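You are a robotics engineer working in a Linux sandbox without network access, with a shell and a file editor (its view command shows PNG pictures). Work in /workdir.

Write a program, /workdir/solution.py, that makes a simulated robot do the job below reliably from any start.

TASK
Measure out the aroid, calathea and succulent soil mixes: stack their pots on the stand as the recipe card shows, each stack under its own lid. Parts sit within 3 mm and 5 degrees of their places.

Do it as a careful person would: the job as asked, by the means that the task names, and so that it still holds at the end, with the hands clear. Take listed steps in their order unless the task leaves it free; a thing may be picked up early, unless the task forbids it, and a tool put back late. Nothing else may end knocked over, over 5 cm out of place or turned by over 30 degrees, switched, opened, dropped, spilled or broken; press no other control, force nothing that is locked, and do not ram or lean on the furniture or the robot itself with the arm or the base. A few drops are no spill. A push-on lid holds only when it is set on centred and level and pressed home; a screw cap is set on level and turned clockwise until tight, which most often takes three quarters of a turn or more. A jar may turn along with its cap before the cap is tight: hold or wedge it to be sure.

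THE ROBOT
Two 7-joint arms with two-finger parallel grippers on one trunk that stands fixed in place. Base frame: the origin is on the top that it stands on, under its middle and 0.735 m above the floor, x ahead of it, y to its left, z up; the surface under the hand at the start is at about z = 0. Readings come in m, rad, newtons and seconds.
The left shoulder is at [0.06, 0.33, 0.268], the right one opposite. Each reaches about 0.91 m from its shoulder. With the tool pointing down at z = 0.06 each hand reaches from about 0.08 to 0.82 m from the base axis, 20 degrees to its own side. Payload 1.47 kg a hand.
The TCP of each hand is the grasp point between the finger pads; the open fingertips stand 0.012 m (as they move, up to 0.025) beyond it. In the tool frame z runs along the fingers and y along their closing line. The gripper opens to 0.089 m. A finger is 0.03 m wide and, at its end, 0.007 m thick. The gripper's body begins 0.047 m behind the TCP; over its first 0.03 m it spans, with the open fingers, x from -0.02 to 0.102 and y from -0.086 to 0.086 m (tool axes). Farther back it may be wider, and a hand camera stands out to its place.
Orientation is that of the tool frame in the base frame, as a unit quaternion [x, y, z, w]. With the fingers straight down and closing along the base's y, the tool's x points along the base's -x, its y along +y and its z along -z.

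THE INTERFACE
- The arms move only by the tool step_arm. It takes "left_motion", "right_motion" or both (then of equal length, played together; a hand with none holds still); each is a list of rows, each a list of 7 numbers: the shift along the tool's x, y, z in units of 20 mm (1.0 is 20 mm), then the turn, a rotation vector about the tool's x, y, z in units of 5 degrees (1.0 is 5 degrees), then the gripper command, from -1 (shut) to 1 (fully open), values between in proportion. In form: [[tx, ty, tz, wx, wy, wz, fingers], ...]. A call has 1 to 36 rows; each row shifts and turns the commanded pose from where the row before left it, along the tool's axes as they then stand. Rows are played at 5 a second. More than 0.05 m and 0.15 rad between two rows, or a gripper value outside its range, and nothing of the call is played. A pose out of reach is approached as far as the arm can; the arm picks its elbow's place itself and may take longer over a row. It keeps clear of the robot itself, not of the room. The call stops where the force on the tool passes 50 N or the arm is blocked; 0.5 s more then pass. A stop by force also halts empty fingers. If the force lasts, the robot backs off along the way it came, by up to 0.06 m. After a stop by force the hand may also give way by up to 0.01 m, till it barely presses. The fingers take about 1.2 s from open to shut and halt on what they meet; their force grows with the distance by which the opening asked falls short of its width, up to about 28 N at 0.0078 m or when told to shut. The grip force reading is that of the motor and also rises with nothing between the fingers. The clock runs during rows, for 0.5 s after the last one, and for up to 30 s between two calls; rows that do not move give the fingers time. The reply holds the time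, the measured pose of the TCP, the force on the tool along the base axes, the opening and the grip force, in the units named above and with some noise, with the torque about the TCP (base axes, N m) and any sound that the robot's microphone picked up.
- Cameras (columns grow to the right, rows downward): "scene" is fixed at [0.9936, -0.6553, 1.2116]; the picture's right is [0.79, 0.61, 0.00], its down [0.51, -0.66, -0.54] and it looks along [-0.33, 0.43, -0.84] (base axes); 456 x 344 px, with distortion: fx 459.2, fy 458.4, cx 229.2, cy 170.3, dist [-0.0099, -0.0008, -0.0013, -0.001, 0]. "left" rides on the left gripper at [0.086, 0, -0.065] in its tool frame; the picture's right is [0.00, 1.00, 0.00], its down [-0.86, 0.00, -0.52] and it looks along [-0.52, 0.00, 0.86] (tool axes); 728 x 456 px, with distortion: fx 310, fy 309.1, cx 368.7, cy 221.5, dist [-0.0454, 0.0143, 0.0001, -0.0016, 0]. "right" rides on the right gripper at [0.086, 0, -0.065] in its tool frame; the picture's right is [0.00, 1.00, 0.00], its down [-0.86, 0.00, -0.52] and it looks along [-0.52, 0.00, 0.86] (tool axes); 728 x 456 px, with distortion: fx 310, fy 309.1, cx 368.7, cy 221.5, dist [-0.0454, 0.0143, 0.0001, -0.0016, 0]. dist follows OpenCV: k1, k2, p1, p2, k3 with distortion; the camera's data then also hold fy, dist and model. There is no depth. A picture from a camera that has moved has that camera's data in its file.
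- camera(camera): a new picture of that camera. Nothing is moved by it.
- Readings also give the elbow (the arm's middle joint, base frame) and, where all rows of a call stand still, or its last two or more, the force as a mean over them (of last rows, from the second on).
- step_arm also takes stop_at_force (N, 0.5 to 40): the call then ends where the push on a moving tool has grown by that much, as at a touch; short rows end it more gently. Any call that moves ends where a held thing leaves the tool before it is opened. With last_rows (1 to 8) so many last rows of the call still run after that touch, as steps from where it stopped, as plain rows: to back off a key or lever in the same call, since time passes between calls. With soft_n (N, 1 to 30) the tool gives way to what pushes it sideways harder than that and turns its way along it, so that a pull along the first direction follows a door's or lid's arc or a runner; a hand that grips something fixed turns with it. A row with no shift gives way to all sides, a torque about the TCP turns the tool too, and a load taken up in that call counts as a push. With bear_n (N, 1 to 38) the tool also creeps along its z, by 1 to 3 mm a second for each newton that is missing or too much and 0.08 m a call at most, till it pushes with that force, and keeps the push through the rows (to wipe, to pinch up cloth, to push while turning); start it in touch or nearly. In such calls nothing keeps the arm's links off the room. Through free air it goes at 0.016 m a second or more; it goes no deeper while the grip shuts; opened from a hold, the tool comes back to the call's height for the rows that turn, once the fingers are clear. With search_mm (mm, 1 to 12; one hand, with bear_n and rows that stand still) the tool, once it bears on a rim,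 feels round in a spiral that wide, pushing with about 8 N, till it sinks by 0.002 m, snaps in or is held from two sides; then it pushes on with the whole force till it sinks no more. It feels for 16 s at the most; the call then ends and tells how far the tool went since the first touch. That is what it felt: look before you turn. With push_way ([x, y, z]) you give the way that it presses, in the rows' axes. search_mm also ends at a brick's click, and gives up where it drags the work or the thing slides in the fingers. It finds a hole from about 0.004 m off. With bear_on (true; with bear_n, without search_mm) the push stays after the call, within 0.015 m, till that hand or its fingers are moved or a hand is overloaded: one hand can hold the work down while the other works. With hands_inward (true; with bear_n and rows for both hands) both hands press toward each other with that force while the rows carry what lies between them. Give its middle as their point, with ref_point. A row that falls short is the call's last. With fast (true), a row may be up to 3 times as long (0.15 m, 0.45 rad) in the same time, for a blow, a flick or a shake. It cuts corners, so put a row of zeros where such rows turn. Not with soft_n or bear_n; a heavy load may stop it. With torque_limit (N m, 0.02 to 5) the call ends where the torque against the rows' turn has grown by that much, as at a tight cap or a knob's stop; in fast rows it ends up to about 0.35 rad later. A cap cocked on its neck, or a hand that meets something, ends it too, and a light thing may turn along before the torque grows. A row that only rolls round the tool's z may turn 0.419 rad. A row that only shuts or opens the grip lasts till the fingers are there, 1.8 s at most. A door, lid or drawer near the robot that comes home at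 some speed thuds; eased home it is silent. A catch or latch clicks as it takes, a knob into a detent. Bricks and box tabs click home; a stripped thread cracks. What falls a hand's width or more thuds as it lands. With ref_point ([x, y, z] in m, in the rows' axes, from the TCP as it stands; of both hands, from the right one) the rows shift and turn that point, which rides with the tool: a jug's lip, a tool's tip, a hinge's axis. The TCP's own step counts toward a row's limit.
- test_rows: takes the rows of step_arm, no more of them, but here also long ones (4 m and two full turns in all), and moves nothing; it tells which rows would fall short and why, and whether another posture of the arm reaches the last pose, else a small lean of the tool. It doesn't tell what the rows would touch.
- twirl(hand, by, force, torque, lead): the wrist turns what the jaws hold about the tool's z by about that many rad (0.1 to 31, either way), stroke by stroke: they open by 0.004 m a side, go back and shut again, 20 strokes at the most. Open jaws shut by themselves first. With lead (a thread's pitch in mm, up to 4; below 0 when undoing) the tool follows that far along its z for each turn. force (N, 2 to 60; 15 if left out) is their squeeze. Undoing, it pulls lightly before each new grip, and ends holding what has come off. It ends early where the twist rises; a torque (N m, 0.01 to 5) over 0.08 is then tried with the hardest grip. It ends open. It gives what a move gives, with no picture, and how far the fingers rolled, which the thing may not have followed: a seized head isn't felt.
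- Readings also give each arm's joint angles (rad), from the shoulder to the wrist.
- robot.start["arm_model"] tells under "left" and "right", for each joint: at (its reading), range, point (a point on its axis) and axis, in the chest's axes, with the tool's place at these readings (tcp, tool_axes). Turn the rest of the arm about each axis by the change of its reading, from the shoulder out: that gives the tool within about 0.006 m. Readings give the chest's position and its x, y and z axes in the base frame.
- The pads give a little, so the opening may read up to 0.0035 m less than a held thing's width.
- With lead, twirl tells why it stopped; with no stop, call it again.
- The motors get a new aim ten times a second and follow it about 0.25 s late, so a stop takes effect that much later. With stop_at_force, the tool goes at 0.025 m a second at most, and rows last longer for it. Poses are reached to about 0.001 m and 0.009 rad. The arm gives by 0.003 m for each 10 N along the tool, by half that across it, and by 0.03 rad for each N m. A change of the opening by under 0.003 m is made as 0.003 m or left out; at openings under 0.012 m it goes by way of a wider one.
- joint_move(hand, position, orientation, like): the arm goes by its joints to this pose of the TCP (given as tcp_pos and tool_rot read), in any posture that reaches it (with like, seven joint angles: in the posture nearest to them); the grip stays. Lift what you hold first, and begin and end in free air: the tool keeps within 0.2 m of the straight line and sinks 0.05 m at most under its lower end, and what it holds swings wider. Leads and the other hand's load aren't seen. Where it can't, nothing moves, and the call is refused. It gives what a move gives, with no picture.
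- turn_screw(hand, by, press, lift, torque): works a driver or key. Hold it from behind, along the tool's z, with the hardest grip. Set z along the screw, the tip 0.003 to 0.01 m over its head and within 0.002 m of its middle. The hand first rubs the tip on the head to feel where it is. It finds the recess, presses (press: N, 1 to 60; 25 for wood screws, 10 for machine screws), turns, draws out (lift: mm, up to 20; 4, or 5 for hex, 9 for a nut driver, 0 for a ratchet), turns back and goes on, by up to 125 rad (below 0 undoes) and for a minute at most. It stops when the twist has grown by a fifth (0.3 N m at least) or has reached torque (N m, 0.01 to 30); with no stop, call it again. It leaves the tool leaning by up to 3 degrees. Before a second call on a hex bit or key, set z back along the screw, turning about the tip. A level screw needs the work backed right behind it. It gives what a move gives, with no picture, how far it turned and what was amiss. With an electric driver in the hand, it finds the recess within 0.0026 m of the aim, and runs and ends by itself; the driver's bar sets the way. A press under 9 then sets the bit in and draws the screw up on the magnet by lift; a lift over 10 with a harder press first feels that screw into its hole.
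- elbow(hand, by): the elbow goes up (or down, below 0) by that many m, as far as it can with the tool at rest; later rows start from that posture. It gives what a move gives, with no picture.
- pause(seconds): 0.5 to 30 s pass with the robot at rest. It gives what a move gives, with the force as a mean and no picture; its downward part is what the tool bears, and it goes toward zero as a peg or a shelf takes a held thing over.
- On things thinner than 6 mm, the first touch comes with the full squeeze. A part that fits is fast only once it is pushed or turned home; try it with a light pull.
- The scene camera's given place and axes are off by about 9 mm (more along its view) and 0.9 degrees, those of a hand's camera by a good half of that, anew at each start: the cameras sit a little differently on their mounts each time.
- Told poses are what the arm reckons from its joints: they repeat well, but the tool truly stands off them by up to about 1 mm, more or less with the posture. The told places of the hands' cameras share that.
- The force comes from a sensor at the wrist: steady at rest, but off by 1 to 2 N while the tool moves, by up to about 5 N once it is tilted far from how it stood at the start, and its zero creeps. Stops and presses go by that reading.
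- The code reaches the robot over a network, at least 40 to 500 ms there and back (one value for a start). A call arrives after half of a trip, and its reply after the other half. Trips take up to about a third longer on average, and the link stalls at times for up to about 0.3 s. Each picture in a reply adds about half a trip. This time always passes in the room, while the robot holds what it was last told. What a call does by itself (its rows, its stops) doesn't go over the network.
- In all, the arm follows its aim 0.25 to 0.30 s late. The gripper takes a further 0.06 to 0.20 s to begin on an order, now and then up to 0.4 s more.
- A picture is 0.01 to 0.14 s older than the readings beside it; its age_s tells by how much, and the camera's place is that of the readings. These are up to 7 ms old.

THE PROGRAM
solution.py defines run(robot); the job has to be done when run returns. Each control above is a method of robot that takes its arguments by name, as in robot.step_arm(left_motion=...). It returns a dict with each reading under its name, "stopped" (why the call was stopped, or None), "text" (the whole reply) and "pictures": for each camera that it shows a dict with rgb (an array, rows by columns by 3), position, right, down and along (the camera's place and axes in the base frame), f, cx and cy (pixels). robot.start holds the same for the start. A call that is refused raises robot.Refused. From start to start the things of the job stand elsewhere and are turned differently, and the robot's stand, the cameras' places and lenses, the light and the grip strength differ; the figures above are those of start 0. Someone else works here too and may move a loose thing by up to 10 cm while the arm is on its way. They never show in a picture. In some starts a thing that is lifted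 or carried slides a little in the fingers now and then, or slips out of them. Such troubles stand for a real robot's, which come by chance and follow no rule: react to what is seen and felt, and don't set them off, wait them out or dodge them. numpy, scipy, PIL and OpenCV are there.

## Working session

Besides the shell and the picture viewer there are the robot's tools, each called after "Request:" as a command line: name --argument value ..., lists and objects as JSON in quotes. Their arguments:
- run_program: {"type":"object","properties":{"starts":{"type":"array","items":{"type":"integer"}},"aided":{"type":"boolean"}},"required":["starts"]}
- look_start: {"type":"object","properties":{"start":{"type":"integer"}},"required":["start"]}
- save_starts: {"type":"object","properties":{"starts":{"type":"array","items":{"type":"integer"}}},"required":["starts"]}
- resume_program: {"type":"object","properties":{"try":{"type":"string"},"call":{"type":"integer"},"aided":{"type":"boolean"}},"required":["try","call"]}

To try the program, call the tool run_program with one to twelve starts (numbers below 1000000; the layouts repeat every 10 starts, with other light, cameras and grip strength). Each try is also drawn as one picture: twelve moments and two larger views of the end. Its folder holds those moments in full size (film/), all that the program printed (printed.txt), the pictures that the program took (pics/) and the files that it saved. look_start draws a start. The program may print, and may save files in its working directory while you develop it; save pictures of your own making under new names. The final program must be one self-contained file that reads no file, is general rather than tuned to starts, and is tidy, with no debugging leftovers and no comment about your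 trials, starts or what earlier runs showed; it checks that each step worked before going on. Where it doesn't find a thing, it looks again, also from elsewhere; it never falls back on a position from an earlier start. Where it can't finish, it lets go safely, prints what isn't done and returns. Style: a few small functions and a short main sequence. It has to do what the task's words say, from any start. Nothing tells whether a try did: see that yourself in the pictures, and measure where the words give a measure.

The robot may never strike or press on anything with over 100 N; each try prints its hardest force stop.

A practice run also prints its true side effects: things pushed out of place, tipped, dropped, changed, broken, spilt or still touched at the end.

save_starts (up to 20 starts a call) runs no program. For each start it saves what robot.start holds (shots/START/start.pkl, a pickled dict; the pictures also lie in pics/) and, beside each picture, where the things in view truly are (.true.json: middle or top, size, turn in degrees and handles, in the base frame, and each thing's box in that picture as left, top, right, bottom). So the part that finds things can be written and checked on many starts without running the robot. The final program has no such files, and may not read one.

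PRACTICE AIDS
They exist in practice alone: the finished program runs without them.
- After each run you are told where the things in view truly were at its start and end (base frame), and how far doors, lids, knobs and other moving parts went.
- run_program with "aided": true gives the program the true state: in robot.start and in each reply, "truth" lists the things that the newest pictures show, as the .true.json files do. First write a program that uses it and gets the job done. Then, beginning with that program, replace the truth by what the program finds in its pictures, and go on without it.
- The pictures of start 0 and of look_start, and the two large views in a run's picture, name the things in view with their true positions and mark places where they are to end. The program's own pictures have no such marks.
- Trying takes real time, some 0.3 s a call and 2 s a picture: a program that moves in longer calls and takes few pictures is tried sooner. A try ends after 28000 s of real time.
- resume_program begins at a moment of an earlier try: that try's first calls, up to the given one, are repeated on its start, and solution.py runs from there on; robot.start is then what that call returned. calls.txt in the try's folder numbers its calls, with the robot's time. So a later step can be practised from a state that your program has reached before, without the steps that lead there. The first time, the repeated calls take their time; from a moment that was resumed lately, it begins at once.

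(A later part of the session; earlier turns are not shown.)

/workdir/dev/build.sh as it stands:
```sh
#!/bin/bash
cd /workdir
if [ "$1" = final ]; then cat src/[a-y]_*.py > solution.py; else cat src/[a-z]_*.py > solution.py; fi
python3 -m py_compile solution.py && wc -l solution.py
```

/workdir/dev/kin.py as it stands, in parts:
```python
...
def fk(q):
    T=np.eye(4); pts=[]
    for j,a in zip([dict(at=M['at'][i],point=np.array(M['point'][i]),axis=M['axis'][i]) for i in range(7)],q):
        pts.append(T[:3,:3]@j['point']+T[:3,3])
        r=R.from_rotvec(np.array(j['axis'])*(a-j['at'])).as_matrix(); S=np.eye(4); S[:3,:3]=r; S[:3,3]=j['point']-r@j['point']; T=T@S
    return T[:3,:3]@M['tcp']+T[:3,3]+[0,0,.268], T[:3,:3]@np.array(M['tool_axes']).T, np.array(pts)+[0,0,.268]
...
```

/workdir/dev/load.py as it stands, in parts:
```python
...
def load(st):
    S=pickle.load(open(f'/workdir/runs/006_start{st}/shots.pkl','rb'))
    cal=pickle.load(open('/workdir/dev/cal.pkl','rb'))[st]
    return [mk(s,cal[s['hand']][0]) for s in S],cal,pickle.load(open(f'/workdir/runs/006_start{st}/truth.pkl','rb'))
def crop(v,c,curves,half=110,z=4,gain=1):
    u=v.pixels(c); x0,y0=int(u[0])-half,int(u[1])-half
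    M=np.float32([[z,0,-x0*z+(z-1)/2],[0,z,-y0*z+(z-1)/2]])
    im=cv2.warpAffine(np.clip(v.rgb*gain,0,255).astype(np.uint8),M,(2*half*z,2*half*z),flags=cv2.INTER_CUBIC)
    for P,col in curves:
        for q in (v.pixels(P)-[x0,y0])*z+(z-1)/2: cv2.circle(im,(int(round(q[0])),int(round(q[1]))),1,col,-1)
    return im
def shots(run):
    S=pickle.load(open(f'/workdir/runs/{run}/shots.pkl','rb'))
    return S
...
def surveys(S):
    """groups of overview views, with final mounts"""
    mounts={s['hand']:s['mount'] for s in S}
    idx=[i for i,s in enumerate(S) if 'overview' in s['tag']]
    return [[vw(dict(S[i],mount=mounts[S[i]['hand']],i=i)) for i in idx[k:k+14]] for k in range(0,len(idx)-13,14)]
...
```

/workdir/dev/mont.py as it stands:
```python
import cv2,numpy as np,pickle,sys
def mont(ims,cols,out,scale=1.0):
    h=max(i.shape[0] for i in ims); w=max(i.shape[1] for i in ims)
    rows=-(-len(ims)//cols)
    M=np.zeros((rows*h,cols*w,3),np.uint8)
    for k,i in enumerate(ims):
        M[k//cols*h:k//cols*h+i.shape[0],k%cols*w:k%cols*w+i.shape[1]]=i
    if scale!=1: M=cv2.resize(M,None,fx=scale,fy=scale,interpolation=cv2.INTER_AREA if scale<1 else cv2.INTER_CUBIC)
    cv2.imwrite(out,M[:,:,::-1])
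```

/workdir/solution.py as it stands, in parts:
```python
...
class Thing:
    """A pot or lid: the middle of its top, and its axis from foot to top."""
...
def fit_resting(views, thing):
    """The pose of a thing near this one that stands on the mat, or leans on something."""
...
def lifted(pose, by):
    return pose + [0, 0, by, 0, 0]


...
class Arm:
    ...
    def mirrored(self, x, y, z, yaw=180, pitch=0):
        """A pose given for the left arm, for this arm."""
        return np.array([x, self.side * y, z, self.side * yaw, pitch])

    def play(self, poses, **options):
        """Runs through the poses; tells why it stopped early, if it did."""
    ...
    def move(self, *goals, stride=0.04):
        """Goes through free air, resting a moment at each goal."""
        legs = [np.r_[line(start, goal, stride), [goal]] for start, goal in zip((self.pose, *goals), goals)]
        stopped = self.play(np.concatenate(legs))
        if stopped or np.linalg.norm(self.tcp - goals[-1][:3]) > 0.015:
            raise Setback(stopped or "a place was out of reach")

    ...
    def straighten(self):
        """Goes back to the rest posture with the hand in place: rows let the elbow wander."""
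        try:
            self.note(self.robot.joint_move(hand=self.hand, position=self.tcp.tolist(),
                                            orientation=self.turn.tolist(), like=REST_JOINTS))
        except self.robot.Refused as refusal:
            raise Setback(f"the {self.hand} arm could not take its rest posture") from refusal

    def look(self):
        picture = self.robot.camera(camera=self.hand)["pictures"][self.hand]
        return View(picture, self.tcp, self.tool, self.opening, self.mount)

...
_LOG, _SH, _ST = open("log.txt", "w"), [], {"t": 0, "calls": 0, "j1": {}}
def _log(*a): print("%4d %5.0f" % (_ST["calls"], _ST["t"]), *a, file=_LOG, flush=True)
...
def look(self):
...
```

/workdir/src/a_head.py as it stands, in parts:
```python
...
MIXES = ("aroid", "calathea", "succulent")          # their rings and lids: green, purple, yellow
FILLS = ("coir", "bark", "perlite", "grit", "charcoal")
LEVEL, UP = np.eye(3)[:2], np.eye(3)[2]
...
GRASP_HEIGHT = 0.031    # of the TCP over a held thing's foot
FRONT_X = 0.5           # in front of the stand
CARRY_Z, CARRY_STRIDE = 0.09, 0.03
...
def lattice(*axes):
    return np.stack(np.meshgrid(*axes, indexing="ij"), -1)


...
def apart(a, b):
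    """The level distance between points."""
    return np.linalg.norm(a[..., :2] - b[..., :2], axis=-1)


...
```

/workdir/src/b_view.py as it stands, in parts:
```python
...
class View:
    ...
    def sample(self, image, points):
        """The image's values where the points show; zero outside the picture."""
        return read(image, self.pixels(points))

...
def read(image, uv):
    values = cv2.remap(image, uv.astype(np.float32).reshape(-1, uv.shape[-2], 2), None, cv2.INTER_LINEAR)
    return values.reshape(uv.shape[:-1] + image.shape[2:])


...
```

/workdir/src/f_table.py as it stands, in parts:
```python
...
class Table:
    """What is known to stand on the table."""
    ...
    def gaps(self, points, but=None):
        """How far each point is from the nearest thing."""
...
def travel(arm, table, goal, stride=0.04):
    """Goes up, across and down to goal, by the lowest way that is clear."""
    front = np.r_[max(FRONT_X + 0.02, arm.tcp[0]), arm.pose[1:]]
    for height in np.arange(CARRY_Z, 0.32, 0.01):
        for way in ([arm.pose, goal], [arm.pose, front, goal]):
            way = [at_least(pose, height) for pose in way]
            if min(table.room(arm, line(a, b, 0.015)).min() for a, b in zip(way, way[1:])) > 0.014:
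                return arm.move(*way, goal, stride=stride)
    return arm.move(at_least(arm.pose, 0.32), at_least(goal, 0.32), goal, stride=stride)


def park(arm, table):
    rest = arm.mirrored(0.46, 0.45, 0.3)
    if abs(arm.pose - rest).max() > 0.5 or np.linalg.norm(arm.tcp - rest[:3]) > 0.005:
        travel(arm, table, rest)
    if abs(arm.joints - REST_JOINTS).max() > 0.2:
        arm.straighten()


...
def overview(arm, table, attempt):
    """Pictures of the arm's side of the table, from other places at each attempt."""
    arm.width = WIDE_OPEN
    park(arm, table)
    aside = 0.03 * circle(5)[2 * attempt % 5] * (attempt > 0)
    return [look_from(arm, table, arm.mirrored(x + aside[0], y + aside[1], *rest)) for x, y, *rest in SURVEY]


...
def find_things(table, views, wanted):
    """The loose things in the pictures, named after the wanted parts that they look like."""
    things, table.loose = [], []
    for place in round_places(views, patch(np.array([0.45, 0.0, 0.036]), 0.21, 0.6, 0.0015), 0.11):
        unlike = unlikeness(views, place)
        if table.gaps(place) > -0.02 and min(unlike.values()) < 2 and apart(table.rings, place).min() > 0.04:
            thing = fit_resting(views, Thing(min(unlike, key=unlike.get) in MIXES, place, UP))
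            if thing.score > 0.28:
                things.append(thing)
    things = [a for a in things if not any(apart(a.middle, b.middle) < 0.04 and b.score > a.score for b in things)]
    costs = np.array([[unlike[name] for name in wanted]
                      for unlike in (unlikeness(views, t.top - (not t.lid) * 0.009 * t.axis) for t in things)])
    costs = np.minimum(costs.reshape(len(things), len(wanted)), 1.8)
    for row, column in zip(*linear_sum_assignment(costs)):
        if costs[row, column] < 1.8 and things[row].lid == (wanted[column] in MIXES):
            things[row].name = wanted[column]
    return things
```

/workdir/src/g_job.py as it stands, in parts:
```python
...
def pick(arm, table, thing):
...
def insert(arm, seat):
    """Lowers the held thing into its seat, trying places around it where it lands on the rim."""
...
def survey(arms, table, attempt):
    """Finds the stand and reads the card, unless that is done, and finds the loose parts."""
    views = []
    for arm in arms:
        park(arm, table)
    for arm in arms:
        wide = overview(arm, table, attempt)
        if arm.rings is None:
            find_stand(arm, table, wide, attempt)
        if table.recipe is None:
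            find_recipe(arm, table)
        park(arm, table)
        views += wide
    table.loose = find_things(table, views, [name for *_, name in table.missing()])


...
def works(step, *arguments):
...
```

```bash
cd /workdir; for s in 41 42 44; do python3 - <<E
import re
L=open('runs/010_start$s/log.txt').read().splitlines()
for i,l in enumerate(L):
    if 'STOP' in l and 'left the tool' in l:
        p=[k for k in L[:i] if ' pick ' in k and 'pic ' in k][-1]; name=p.split()[4]; pl=[k for k in L[:i] if ' place ' in k][-1]
        j=next(k for k in range(i,len(L)) if 'find_things' in L[k])
        print($s,p,'|',pl,'|',l[11:40],l[-30:]); print('      ',[k.strip() for k in L[j+1:j+19] if k.startswith('        '+name)])
E
done; grep -h -B1 -A1 "see_held" runs/010_start4*/log.txt | python3 -c "
import sys,re
for l in sys.stdin:
    m=re.search(r'truth-held \[(.*?)\] tilt (\d+)',l)
    if m:
        v=[float(x) for x in m.group(1).split()]
        if max(map(abs,v))>2: print(l.strip())
"
```

```text
41  437   713 pick left aroid top[360.7 413.3  29. ] tilt0 s0.60 pic 123 |  445   723 place mix 0 seat [402.4 -77.6 183. ] | STOP left stopped in row 19 ( one [513.4 238.7 128.9] 0.0224
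       ['aroid top[516.  304.5  29. ] tilt0 s0.56']
42   67   134 pick left coir top[539.8 127.9  45. ] tilt0 s0.57 pic 30 |   75   169 place mix 0 seat [402.5 -77.8  33. ] | STOP left stopped in row 5 (l one [513.5  87.3  90.2] 0.0065
       ['coir top[ 528.  -181.3   45. ] tilt0 s0.63', 'coir top[336.2 353.6  45. ] tilt0 s0.60', 'coir top[542.1 135.9  45. ] tilt0 s0.55', 'coir top[ 353.  -367.3   45. ] tilt0 s0.53', 'coir top[483.  471.2  39.8] tilt22 s0.54']
42  465   870 pick left aroid top[595.1 407.6  29. ] tilt0 s0.60 pic 150 |  473   880 place mix 0 seat [403.1 -78.2 183. ] | STOP left stopped in row 10 ( one [562.8 243.8 129.9] 0.0092
       ['aroid top[576.6 306.9  29. ] tilt0 s0.64']
44  240   440 pick left coir top[499.8 314.5  45. ] tilt0 s0.47 pic 80 |  248   450 place mix 1 seat [401.5  65.5  63. ] | STOP left stopped in row 9 (l one [501.5 163.3  90.3] 0.0328
       ['coir top[502.3 253.1  45. ] tilt0 s0.51', 'coir top[369.  468.6  45. ] tilt0 s0.49', 'coir top[ 550.3 -361.1   45. ] tilt0 s0.47']
44  495   875 pick right perlite top[ 500.6 -268.2   45. ] tilt0 s0.33 pic 154 |  503   886 place mix 1 seat [402.4  64.8 153. ] | STOP right stopped in row 5 ( e [ 519.  -268.1  100.1] 0.018
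       ['perlite top[ 502.1 -267.2   45. ] tilt0 s0.36']
217   419       truth-held [ 1.1  1.1 -6.5] tilt 0
573  1019       truth-held [ -61.9 -102.1   -8.7] tilt 0
576  1028       truth-held [-0.  -0.4 44.6] tilt 0
512   845       truth-held [-100.    16.1   -8.5] tilt 0
515   854       truth-held [-0.6  0.3 43.8] tilt 0
206   415       truth-held [-0.8 -0.5  3.1] tilt 0
561  1037       truth-held [-163.5 -344.7  -34.4] tilt 0
564  1046       truth-held [-1.   0.7 44.2] tilt 0
450   964       truth-held [ -79.7 -318.3  -30.9] tilt 0
453   974       truth-held [ 1.4 -0.7 43.8] tilt 0
215   397       truth-held [-0.5  0.3  2.2] tilt 1
297   551       truth-held [-0.7  0.9  3.6] tilt 0
440   786       truth-held [ 0.1 -1.   5.5] tilt 0
589  1041       truth-held [ 0.1  1.2 -4.1] tilt 0
592  1047       truth-held [-0.9  0.   2.2] tilt 1
609  1073       truth-held [  -5.4 -286.3  -32. ] tilt 0
612  1082       truth-held [-0.5 -0.6 43.9] tilt 0
448   903       truth-held [ -64.1 -311.9  -30.1] tilt 0
451   913       truth-held [ 0.4 -0.6 43.5] tilt 0
```

```bash
cd /workdir; python3 - <<'E'
def sub(f,a,b,n=1):
    s=open(f).read(); assert a in s,(f,a); open(f,'w').write(s.replace(a,b,n))
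sub('src/a_head.py',"FRONT_X = 0.5 ","FRONT_X = 0.51")
sub('src/f_table.py',"""        if table.gaps(place) > -0.02 and min(unlike.values()) < 2 and apart(table.rings, place).min() > 0.04:
            thing = fit_resting(views, Thing(min(unlike, key=unlike.get) in MIXES, place, UP))
            if thing.score > 0.28:
""","""        if table.gaps(place) > 0 and min(unlike.values()) < 2:
            thing = fit_resting(views, Thing(min(unlike, key=unlike.get) in MIXES, place, UP))
            if thing.score > 0.18 and table.gaps(thing.top) > 0.008:
""")
sub('src/f_table.py',"front = np.r_[max(FRONT_X + 0.02,","front = np.r_[max(FRONT_X + 0.01,")
sub('src/g_job.py',"""    views = []
    for arm in arms:
        park(arm, table)
""","""    views = []
    for arm in arms:
        if attempt == 0:
            arm.move(arm.mirrored(0.44, 0.3, 0.3))
            arm.straighten()
        park(arm, table)
""")
E
cat > dev/x_drop.py <<'E'

def _run(robot):
    arms, table = [Arm(robot, "left"), Arm(robot, "right")], Table()
    survey(arms, table, 0)
    rng = np.random.default_rng(int(abs(arms[0].mount[0]) * 1e7))
    left = list(table.loose); rng.shuffle(left)
    while len(left) > 3:
        a = left.pop()
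        same = [t for t in left if (t.top[1] > 0) == (a.top[1] > 0) and t.top[0] > 0.46 and t.top[0] < 0.6]
        if not same or a.tilt: continue
        b = same[0]; left.remove(b)
        arm = arms[0] if a.top[1] > 0 else arms[1]
        try:
            pick(arm, table, a)
            d, ang, way = rng.uniform(0.01, 0.05), rng.uniform(0, 6.28), rng.uniform(-0.5, 0.5)
            spot = b.top + d * np.array([np.cos(ang), np.sin(ang), 0]); dr = np.array([np.sin(way), -arm.side * np.cos(way), 0])
            z = CARRY_Z
            travel(arm, table, np.r_[(spot - 0.02 * dr)[:2], z, arm.side * 180, 0], CARRY_STRIDE)
            arm.width = 0.066; arm.held = None
            arm.play(np.array([np.r_[arm.tcp + dr * 0.012 * k, arm.pose[3:]] for k in (1, 2, 3, 4)]))
            arm.move(lifted(arm.pose, 0.08)); arm.look()
            T = _SH[-1]["truth"]
            _log("DROP", a.name, "on", b.name, "d %.0f" % (d * 1000), [(t["name"], t["centre"], t["tilt"]) for t in T if apart(np.array(t["centre"]), spot) < 0.2 and (t["tilt"] > 2 or t["centre"][2] > 0.029 or apart(np.array(t["centre"]), spot) < 0.05)])
            table.loose.append(replace(a, top=np.r_[spot[:2], 0.075]))
            park(arm, table)
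        except Setback as e:
            works(back_off, arm, table)
    for k in (1, 2):
        for arm in arms:
            overview(arm, table, k); park(arm, table)
E
dev/build.sh; cat dev/x_drop.py >> solution.py
```

```text
912 solution.py
```

Request:
run_program --starts '[56,57,58,59]' --aided true

```text
start 56: the program ran to its end; ended at 379 s after 187 calls; force stops 0; side effects: mixes aroid on the floor; picture: runs/011_start56/film.png
truly, at the start (base frame, m): coco coir pot middle [0.342, -0.197, 0.027], turned 82.0 degrees; orchid bark pot middle [0.358, 0.31, 0.027], turned -106.0 degrees; perlite pot middle [0.588, 0.532, 0.027], turned 65.0 degrees; orchid bark pot middle [0.439, -0.279, 0.027], turned 9.0 degrees; charcoal pot middle [0.635, 0.197, 0.027], turned -80.0 degrees; aroid lid middle [0.569, 0.4, 0.019], turned -15.0 degrees; coco coir pot middle [0.549, -0.206, 0.027], turned -158.0 degrees; coco coir pot middle [0.551, 0.237, 0.027], turned -15.0 degrees; orchid bark pot middle [0.344, -0.277, 0.027], turned -16.0 degrees; coco coir pot middle [0.381, 0.392, 0.027], turned 178.0 degrees; perlite pot middle [0.63, -0.179, 0.027], turned 68.0 degrees; calathea lid middle [0.531, 0.16, 0.019], turned 6.0 degrees; grit pot middle [0.481, 0.413, 0.027], turned -22.0 degrees; coco coir pot middle [0.629, 0.321, 0.027], turned 17.0 degrees; grit pot middle [0.521, 0.029, 0.027], turned -15.0 degrees; perlite pot middle [0.388, -0.09, 0.027], turned -59.0 degrees
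truly, at the end (base frame, m): coco coir pot middle [0.342, -0.197, 0.027], turned 82.0 degrees; orchid bark pot middle [0.358, 0.31, 0.027], turned -106.0 degrees; perlite pot middle [0.579, 0.529, 0.027], turned 64.0 degrees; orchid bark pot middle [0.439, -0.279, 0.027], turned 9.0 degrees; charcoal pot middle [0.697, 0.423, -0.717], turned 61.0 degrees; aroid lid middle [0.493, 0.125, 0.019], turned 52.0 degrees; coco coir pot middle [0.549, -0.206, 0.027], turned -158.0 degrees; coco coir pot middle [0.548, 0.239, 0.027], turned -15.0 degrees; orchid bark pot middle [0.344, -0.277, 0.027], turned -16.0 degrees; coco coir pot middle [0.381, 0.392, 0.027], turned 178.0 degrees; perlite pot middle [0.63, -0.179, 0.027], turned 68.0 degrees; calathea lid middle [0.533, 0.161, 0.019], turned 6.0 degrees; grit pot middle [0.612, 0.192, 0.035], turned 49.0 degrees; coco coir pot middle [0.629, 0.321, 0.027], turned 17.0 degrees; grit pot middle [0.643, 0.525, 0.035], turned 94.0 degrees; perlite pot middle [0.388, -0.09, 0.027], turned -59.0 degrees

start 57: the program ran to its end; ended at 471 s after 214 calls; force stops 0; side effects: mixes calathea on the floor; picture: runs/011_start57/film.png
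truly, at the start (base frame, m): coco coir pot middle [0.578, -0.29, 0.027], turned 90.0 degrees; orchid bark pot middle [0.355, 0.121, 0.027], turned -36.0 degrees; perlite pot middle [0.484, 0.21, 0.027], turned 164.0 degrees; orchid bark pot middle [0.606, -0.43, 0.027], turned -70.0 degrees; charcoal pot middle [0.624, 0.006, 0.027], turned 82.0 degrees; aroid lid middle [0.531, 0.296, 0.019], turned 177.0 degrees; coco coir pot middle [0.614, -0.17, 0.027], turned 97.0 degrees; coco coir pot middle [0.487, 0.124, 0.027], turned -81.0 degrees; orchid bark pot middle [0.33, -0.4, 0.027], turned 170.0 degrees; coco coir pot middle [0.411, 0.296, 0.027], turned 9.0 degrees; perlite pot middle [0.477, -0.381, 0.027], turned -9.0 degrees; calathea lid middle [0.598, -0.085, 0.019], turned -69.0 degrees; grit pot middle [0.622, 0.269, 0.027], turned 77.0 degrees; coco coir pot middle [0.588, 0.165, 0.027], turned 110.0 degrees; grit pot middle [0.507, -0.195, 0.027], turned -77.0 degrees; perlite pot middle [0.363, -0.282, 0.027], turned 117.0 degrees
truly, at the end (base frame, m): coco coir pot middle [0.583, -0.258, 0.027], turned 84.0 degrees; orchid bark pot middle [0.353, 0.121, 0.027], turned -37.0 degrees; perlite pot middle [0.483, 0.194, 0.027], turned 174.0 degrees; orchid bark pot middle [0.583, -0.259, 0.06], turned -79.0 degrees; charcoal pot middle [0.519, 0.31, 0.047], turned -23.0 degrees; aroid lid middle [0.53, 0.294, 0.019], turned 176.0 degrees; coco coir pot middle [0.485, 0.122, 0.027], turned -79.0 degrees; orchid bark pot middle [0.33, -0.4, 0.027], turned 170.0 degrees; coco coir pot middle [0.402, 0.101, 0.035], turned 166.0 degrees; perlite pot middle [0.502, -0.165, 0.06], turned -11.0 degrees; calathea lid middle [0.597, -0.083, 0.019],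 turned -69.0 degrees; grit pot middle [0.482, 0.194, 0.06], turned 93.0 degrees; coco coir pot middle [0.588, 0.165, 0.027], turned 110.0 degrees; grit pot middle [0.503, -0.164, 0.027], turned -80.0 degrees; perlite pot middle [0.363, -0.282, 0.027], turned 117.0 degrees; succulent lid middle [0.468, -0.489, 0.019], turned 99.0 degrees

start 58: the program ran to its end; ended at 422 s after 214 calls; force stops 0; side effects: none; picture: runs/011_start58/film.png
truly, at the start (base frame, m): coco coir pot middle [0.635, -0.201, 0.027], turned 0.0 degrees; orchid bark pot middle [0.599, 0.022, 0.027], turned 169.0 degrees; perlite pot middle [0.56, 0.317, 0.027], turned -160.0 degrees; orchid bark pot middle [0.579, -0.421, 0.027], turned -163.0 degrees; charcoal pot middle [0.366, 0.387, 0.027], turned -42.0 degrees; aroid lid middle [0.496, 0.403, 0.019], turned -22.0 degrees; coco coir pot middle [0.483, -0.28, 0.027], turned 140.0 degrees; coco coir pot middle [0.33, 0.302, 0.027], turned -98.0 degrees; orchid bark pot middle [0.427, -0.413, 0.027], turned -95.0 degrees; coco coir pot middle [0.389, 0.22, 0.027], turned -109.0 degrees; perlite pot middle [0.512, 0.032, 0.027], turned 109.0 degrees; calathea lid middle [0.374, -0.169, 0.019], turned -85.0 degrees; grit pot middle [0.584, 0.409, 0.027], turned -157.0 degrees; coco coir pot middle [0.574, 0.156, 0.027], turned -34.0 degrees; grit pot middle [0.615, -0.07, 0.027], turned -36.0 degrees; perlite pot middle [0.528, -0.09, 0.027], turned 113.0 degrees
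truly, at the end (base frame, m): coco coir pot middle [0.635, -0.201, 0.027], turned 0.0 degrees; orchid bark pot middle [0.604, 0.019, 0.027], turned 167.0 degrees; perlite pot middle [0.507, 0.013, 0.06], turned 166.0 degrees; orchid bark pot middle [0.579, -0.421, 0.027], turned -163.0 degrees; charcoal pot middle [0.575, 0.148, 0.06], turned -96.0 degrees; aroid lid middle [0.465, 0.394, 0.019], turned -9.0 degrees; coco coir pot middle [0.482, -0.166, 0.035], turned -87.0 degrees; coco coir pot middle [0.558, 0.045, 0.027], turned -123.0 degrees; orchid bark pot middle [0.427, -0.413, 0.027], turned -95.0 degrees; coco coir pot middle [0.515, 0.409, 0.027], turned 32.0 degrees; perlite pot middle [0.507, 0.013, 0.027], turned 111.0 degrees; calathea lid middle [0.374, -0.169, 0.019], turned -85.0 degrees; grit pot middle [0.585, 0.409, 0.027], turned -157.0 degrees; coco coir pot middle [0.574, 0.148, 0.027], turned -36.0 degrees; grit pot middle [0.615, -0.07, 0.027], turned -36.0 degrees; perlite pot middle [0.568, -0.514, 0.018], turned 79.0 degrees

start 59: the program ran to its end; ended at 392 s after 202 calls; force stops 0; side effects: mixes calathea on the floor; picture: runs/011_start59/film.png
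truly, at the start (base frame, m): coco coir pot middle [0.637, -0.066, 0.027], turned -14.0 degrees; orchid bark pot middle [0.504, 0.264, 0.027], turned -124.0 degrees; perlite pot middle [0.356, 0.407, 0.027], turned 166.0 degrees; orchid bark pot middle [0.601, -0.377, 0.027], turned -39.0 degrees; charcoal pot middle [0.613, 0.108, 0.027], turned 147.0 degrees; aroid lid middle [0.556, 0.465, 0.016], turned -56.0 degrees; coco coir pot middle [0.433, -0.412, 0.027], turned -95.0 degrees; coco coir pot middle [0.457, 0.398, 0.027], turned -178.0 degrees; orchid bark pot middle [0.368, -0.316, 0.027], turned -48.0 degrees; coco coir pot middle [0.364, 0.312, 0.027], turned 156.0 degrees; perlite pot middle [0.503, -0.287, 0.027], turned -62.0 degrees; calathea lid middle [0.55, -0.02, 0.019], turned 135.0 degrees; grit pot middle [0.593, 0.372, 0.027], turned -56.0 degrees; coco coir pot middle [0.597, 0.284, 0.027], turned -130.0 degrees; grit pot middle [0.513, -0.169, 0.027], turned -89.0 degrees; perlite pot middle [0.422, -0.183, 0.027], turned 36.0 degrees
truly, at the end (base frame, m): coco coir pot middle [0.637, -0.066, 0.027], turned -14.0 degrees; orchid bark pot middle [0.505, 0.263, 0.027], turned -125.0 degrees; perlite pot middle [0.356, 0.407, 0.027], turned 166.0 degrees; orchid bark pot middle [0.601, -0.377, 0.027], turned -39.0 degrees; charcoal pot middle [0.613, 0.108, 0.027], turned 147.0 degrees; aroid lid middle [0.556, 0.465, 0.016], turned -56.0 degrees; coco coir pot middle [0.594, -0.154, 0.035], turned 61.0 degrees; orchid bark pot middle [0.368, -0.316, 0.027], turned -48.0 degrees; coco coir pot middle [0.364, 0.312, 0.027], turned 156.0 degrees; perlite pot middle [0.503, -0.287, 0.027], turned -62.0 degrees; calathea lid middle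 [0.55, -0.02, 0.019], turned 136.0 degrees; grit pot middle [0.504, 0.263, 0.06], turned -15.0 degrees; coco coir pot middle [0.597, 0.284, 0.027], turned -130.0 degrees; grit pot middle [0.513, -0.169, 0.027], turned -89.0 degrees; perlite pot middle [0.579, -0.298, 0.035], turned -110.0 degrees; succulent lid middle [0.542, -0.118, 0.019], turned -8.0 degrees
```

```bash
cd /workdir; grep -h "DROP\|END\|Error" runs/011_start*/log.txt | cut -c11-260 | sed 's/coco //g; s/orchid //g; s/ pot//g'
```

```text
 DROP grit on coir d 46 [('coir', [0.548, 0.239, 0.027], 0), ('grit', [0.612, 0.192, 0.035], 90)]
 DROP aroid on calathea d 49 [('aroid lid', [0.493, 0.125, 0.019], 0), ('grit', [0.612, 0.192, 0.035], 90)]
 DROP grit on perlite d 32 [('perlite', [0.579, 0.529, 0.027], 0), ('charcoal', [0.697, 0.423, -0.717], 180), ('grit', [0.643, 0.525, 0.035], 91)]
 DROP succulent on coir d 25 [('coir', [0.549, -0.206, 0.027], 0)]
 END j1min,-j1max,elbow x,-y,z {'left': array([  -3., -135.,   -5.,  -46.,   47.]), 'right': array([ -40., -102.,   -5.,  -42.,   48.])} cpu 35
 DROP coir on calathea d 39 [('calathea lid', [0.597, -0.083, 0.019], 0)]
 DROP bark on coir d 13 [('coir', [0.583, -0.258, 0.027], 0), ('bark', [0.583, -0.259, 0.06], 9)]
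 DROP perlite on grit d 16 [('bark', [0.583, -0.259, 0.06], 9), ('perlite', [0.502, -0.165, 0.06], 11), ('grit', [0.503, -0.164, 0.027], 0)]
 DROP charcoal on aroid d 18 [('charcoal', [0.519, 0.31, 0.047], 0), ('aroid lid', [0.53, 0.294, 0.019], 0)]
 DROP coir on coir d 23 [('coir', [0.485, 0.122, 0.027], 0), ('coir', [0.402, 0.101, 0.035], 90)]
 DROP grit on perlite d 11 [('perlite', [0.483, 0.194, 0.027], 0), ('charcoal', [0.519, 0.31, 0.047], 0), ('coir', [0.402, 0.101, 0.035], 90), ('grit', [0.482, 0.194, 0.06], 8)]
 END j1min,-j1max,elbow x,-y,z {'left': array([-43., -97.,  -5., -43.,  42.]), 'right': array([   6., -109.,   -5.,  -47.,   45.])} cpu 36
 DROP perlite on perlite d 14 [('perlite', [0.509, 0.015, 0.06], 11), ('perlite', [0.51, 0.015, 0.027], 0)]
 DROP charcoal on coir d 16 [('perlite', [0.509, 0.015, 0.06], 10), ('charcoal', [0.575, 0.148, 0.06], 10), ('coir', [0.574, 0.148, 0.027], 0)]
 DROP coir on aroid d 34 [('coir', [0.515, 0.409, 0.027], 0)]
 DROP coir on bark d 38 [('bark', [0.604, 0.019, 0.027], 0), ('perlite', [0.507, 0.013, 0.06], 10), ('charcoal', [0.575, 0.148, 0.06], 10), ('coir', [0.558, 0.045, 0.027], 0)]
 DROP coir on succulent d 32 [('coir', [0.482, -0.166, 0.035], 90)]
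 DROP perlite on bark d 48 [('bark', [0.579, -0.421, 0.027], 0), ('perlite', [0.568, -0.514, 0.018], 0)]
 END j1min,-j1max,elbow x,-y,z {'left': array([  -7., -121.,   -6.,  -43.,   48.]), 'right': array([ -11., -137.,   -5.,  -48.,   50.])} cpu 39
 DROP coir on grit d 31 [('coir', [0.594, -0.154, 0.035], 90), ('grit', [0.513, -0.169, 0.027], 0)]
 DROP coir on coir d 45 [('coir', [0.597, 0.284, 0.027], 0)]
 DROP perlite on perlite d 42 [('coir', [0.594, -0.154, 0.035], 90), ('perlite', [0.503, -0.287, 0.027], 0), ('perlite', [0.579, -0.298, 0.035], 90)]
 DROP grit on bark d 22 [('bark', [0.505, 0.263, 0.027], 0), ('aroid lid', [0.556, 0.465, 0.016], 19), ('grit', [0.504, 0.263, 0.06], 10)]
 DROP succulent on calathea d 10 [('coir', [0.594, -0.154, 0.035], 90), ('calathea lid', [0.55, -0.02, 0.019], 0)]
 END j1min,-j1max,elbow x,-y,z {'left': array([ -20., -190.,   -5.,  -42.,   48.]), 'right': array([ -12., -171.,   -5.,  -49.,   47.])} cpu 36
```

```bash
cd /workdir; ls shots/0 shots/0/pics; cat > dev/route.py <<'E'
exec(open('/workdir/dev/load.py').read())
import json
from scipy.sparse.csgraph import dijkstra
from scipy.sparse import csr_matrix
def cls(n): return [k for k in FILLS+MIXES if k in n][0]
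REC=[['coir','bark','perlite','bark','charcoal','aroid'],['coir','coir','bark','coir','perlite','calathea'],['grit','coir','grit','perlite']]
def layout(k):
    T={}
    for f in glob.glob(f'/workdir/shots/{k}/pics/*.true.json'):
        j=json.load(open(f)); j=j if isinstance(j,list) else j.get('things',j)
        for t in j:
            if 'pot' in t['name'] or 'lid' in t['name']: T[tuple(t['centre'])]=cls(t['name'])
    return [(n,np.array(c[:2])) for c,n in T.items()]
RY={4:.05,6:.1,7:0,8:0,9:0}
def hazard(P,others,ry,r=0.052):
    h=np.zeros(P.shape[:-1])
    for n,c in others: h=np.maximum(h,np.clip((r-np.linalg.norm(P-c,axis=-1))/0.01+0.5,0,1))
    stand=(abs(P-[0.41,0.015+ry])-[0.056,0.156]).max(-1)
    return np.maximum(h,np.clip((0.026-stand)/0.01+.5,0,1))
def cost(path,others,ry,r=0.052):
    t=np.linspace(0,1,30)[:,None]; H=L=0
    for a,b in zip(path,path[1:]):
        a,b=np.broadcast_arrays(a,b); l=np.linalg.norm(b-a,axis=-1)
        H=H+hazard(a[...,None,:]+t*(b-a)[...,None,:],others,ry,r).mean(-1)*l; L=L+l
    return H,L
G=lattice(np.arange(0.33,0.631,0.02),np.arange(-0.46,0.5,0.02)).reshape(-1,2)
def plan(c,g,others,ry,mode):
    if mode==0: return [c,g]
    H,L=cost([c,G,g],others,ry,0.057); v=G[np.argmin(H+0.03*L)]
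    if mode==1: return [c,v,g]
    p=[c,v,v,g]
    for it in range(4):
        k=1+it%2; q=list(p); q[k]=G; H,L=cost(q,others,ry,0.057); p[k]=G[np.argmin(H+0.03*L)]
    return p
for greedy,mode in ((0,0),(1,0),(0,1),(1,1),(2,1),(2,2)):
    tot=np.zeros(3)
    for k in range(10):
        T=layout(k); ry=RY.get(k,0); lv=[0,0,0]
        while True:
            nx=[m for m in range(3) if lv[m]<len(REC[m])]
            if not nx: break
            low=min(lv[m] for m in nx); nx=[m for m in nx if lv[m]<=low+(greedy==2) and (greedy<2 or lv[m]<=low or all(lv[o]>=lv[m]-1 for o in nx))]
            if not greedy: nx=nx[:1]
            opts=[]
            for m in nx:
                for i,(n,c) in enumerate(T):
                    if n==REC[m][lv[m]]:
                        o=T[:i]+T[i+1:]; g=np.array([0.51,-0.077+0.092*m+ry]); p=plan(c,g,o,ry,mode); H,L=cost(p,o,ry,0.057)
                        opts.append(((H+0.03*L) if greedy else np.linalg.norm(c-[.4,.015+ry]),m,i,p))
            if not opts: lv[nx[0]]+=1; continue
            _,m,i,p=min(opts,key=lambda o:o[0]); T.pop(i); lv[m]+=1; H,L=cost(p,T,ry); tot+=[H,L,1]
    print(greedy,mode,"hazard m/part %.3f length %.3f"%(tot[0]/tot[2],tot[1]/tot[2]),tot[2])
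E
python3 dev/route.py
```

```text
shots/0:
pics
start.pkl

shots/0/pics:
000_left.json
000_left.png
000_left.true.json
000_right.json
000_right.png
000_right.true.json
000_scene.json
000_scene.png
000_scene.true.json
0 0 hazard m/part 0.094 length 0.284 160.0
1 0 hazard m/part 0.075 length 0.258 160.0
0 1 hazard m/part 0.026 length 0.328 160.0
1 1 hazard m/part 0.019 length 0.306 160.0
2 1 hazard m/part 0.017 length 0.314 160.0
2 2 hazard m/part 0.012 length 0.323 160.0
```

```bash
cd /workdir; cat > /tmp/a.py <<'E'
exec(open('/workdir/dev/load.py').read())
ims=[]
for run,c in (('011_start56',[.612,.192,.035]),('011_start57',[.402,.101,.035]),('011_start59',[.579,-.298,.035]),('011_start58',[.482,-.166,.035]),('011_start57',[.583,-.259,.06]),('011_start57',[.519,.31,.047])):
    V=surveys(shots(run))[1]; c=np.array(c)
    V=sorted([v for v in V if v.sample(v.clear,c[None])[0]>0.5],key=lambda v:np.linalg.norm(v.place-c))[:6]
    for v in V: ims.append(crop(v,c,[],half=50,z=2))
    ims+= [ims[-1]*0]*(6-len(V))
mont(ims,6,'/workdir/v/a.png',1)
E
python3 /tmp/a.py
```

```text
(no output)
```

View /workdir/v/a.png

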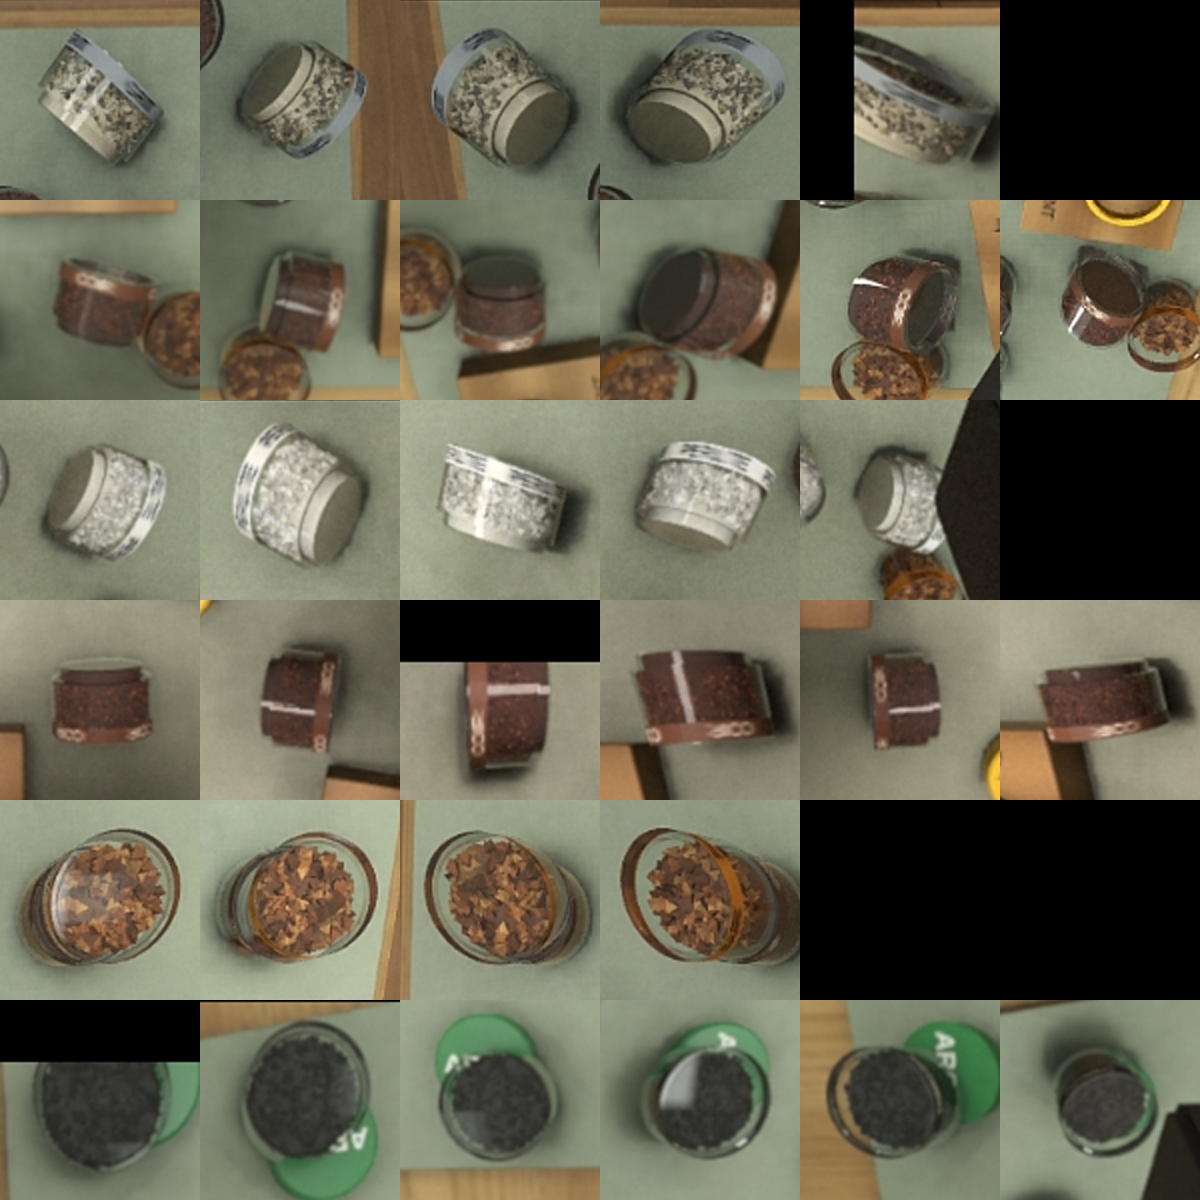

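```bash
cd /workdir; cat > /tmp/k.py <<'E'
import sys; sys.path.insert(0,'/workdir/dev')
from kin import *
rest=np.array([0.7, -0.34, -0.86, 2.05, -0.26, 1.33, -0.06])
for k in range(20):
    s=pickle.load(open(f'/workdir/shots/{k}/start.pkl','rb')); o=[]
    for h in ('left','right'):
        q=np.array(s[h+'_joint angles']); P=np.array([fk(q+(rest-q)*t)[0] for t in np.linspace(0,1,20)])
        o.append("%s %s j1 %.2f j7 %.2f min %s"%(h[0],np.array(s[h+'_tcp_pos']),q[0],q[6],P.min(0)))
    print(k,*o)
E
python3 /tmp/k.py
```

```text
0 l [0.37 0.12 0.31] j1 1.06 j7 -2.41 min [0.37 0.12 0.3 ] r [ 0.36 -0.29  0.35] j1 1.27 j7 -2.42 min [0.36 0.29 0.3 ]
1 l [0.38 0.1  0.33] j1 0.94 j7 -2.44 min [0.38 0.1  0.3 ] r [ 0.39 -0.25  0.31] j1 1.29 j7 -2.42 min [0.39 0.25 0.3 ]
2 l [0.43 0.16 0.3 ] j1 0.69 j7 -2.67 min [0.43 0.16 0.3 ] r [ 0.42 -0.19  0.31] j1 1.43 j7 -2.42 min [0.42 0.19 0.3 ]
3 l [0.45 0.11 0.28] j1 0.47 j7 -2.63 min [0.45 0.11 0.28] r [ 0.4  -0.23  0.29] j1 1.35 j7 -2.41 min [0.4  0.23 0.29]
4 l [0.41 0.22 0.31] j1 0.65 j7 -2.73 min [0.41 0.22 0.3 ] r [ 0.36 -0.15  0.34] j1 1.04 j7 -2.43 min [0.36 0.15 0.3 ]
5 l [0.38 0.09 0.36] j1 0.84 j7 -2.46 min [0.38 0.09 0.3 ] r [ 0.42 -0.31  0.27] j1 1.18 j7 -2.60 min [0.42 0.31 0.27]
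6 l [0.34 0.19 0.34] j1 0.91 j7 -2.49 min [0.34 0.19 0.3 ] r [ 0.37 -0.14  0.35] j1 1.03 j7 -2.43 min [0.37 0.14 0.3 ]
7 l [0.39 0.05 0.28] j1 0.70 j7 -2.44 min [0.39 0.05 0.28] r [ 0.39 -0.25  0.3 ] j1 1.29 j7 -2.42 min [0.39 0.25 0.3 ]
8 l [0.37 0.13 0.35] j1 0.94 j7 -2.46 min [0.37 0.13 0.3 ] r [ 0.41 -0.21  0.32] j1 1.37 j7 -2.42 min [0.41 0.22 0.3 ]
9 l [0.38 0.1  0.33] j1 0.86 j7 -2.46 min [0.38 0.1  0.3 ] r [ 0.42 -0.2   0.26] j1 1.41 j7 -2.42 min [0.42 0.2  0.26]
10 l [0.46 0.09 0.27] j1 0.47 j7 -2.59 min [0.45 0.09 0.27] r [ 0.5  -0.34  0.26] j1 1.39 j7 -2.80 min [0.46 0.34 0.26]
11 l [0.43 0.17 0.29] j1 0.69 j7 -2.67 min [0.43 0.17 0.29] r [ 0.42 -0.19  0.28] j1 1.42 j7 -2.43 min [0.42 0.19 0.28]
12 l [0.36 0.15 0.32] j1 1.07 j7 -2.41 min [0.36 0.15 0.3 ] r [ 0.35 -0.18  0.35] j1 1.09 j7 -2.41 min [0.35 0.18 0.3 ]
13 l [0.46 0.18 0.27] j1 1.37 j7 -2.59 min [0.46 0.18 0.27] r [ 0.41 -0.21  0.32] j1 1.39 j7 -2.42 min [0.41 0.21 0.3 ]
14 l [0.36 0.15 0.36] j1 1.07 j7 -2.42 min [0.36 0.15 0.3 ] r [ 0.37 -0.11  0.35] j1 1.06 j7 -2.42 min [0.37 0.11 0.3 ]
15 l [0.38 0.08 0.29] j1 0.69 j7 -2.47 min [0.38 0.08 0.29] r [ 0.4  -0.23  0.28] j1 1.35 j7 -2.40 min [0.4  0.23 0.28]
16 l [0.35 0.17 0.35] j1 0.92 j7 -2.48 min [0.35 0.18 0.3 ] r [ 0.37 -0.13  0.34] j1 1.06 j7 -2.42 min [0.37 0.13 0.3 ]
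17 l [0.38 0.08 0.33] j1 0.73 j7 -2.47 min [0.38 0.08 0.3 ] r [ 0.39 -0.25  0.32] j1 1.29 j7 -2.42 min [0.39 0.25 0.3 ]
18 l [0.45 0.11 0.27] j1 0.47 j7 -2.64 min [0.45 0.11 0.27] r [ 0.39 -0.24  0.3 ] j1 1.32 j7 -2.42 min [0.39 0.24 0.3 ]
19 l [0.36 0.14 0.31] j1 1.07 j7 -2.41 min [0.36 0.14 0.3 ] r [ 0.4  -0.23  0.3 ] j1 1.35 j7 -2.41 min [0.4  0.23 0.3 ]
```

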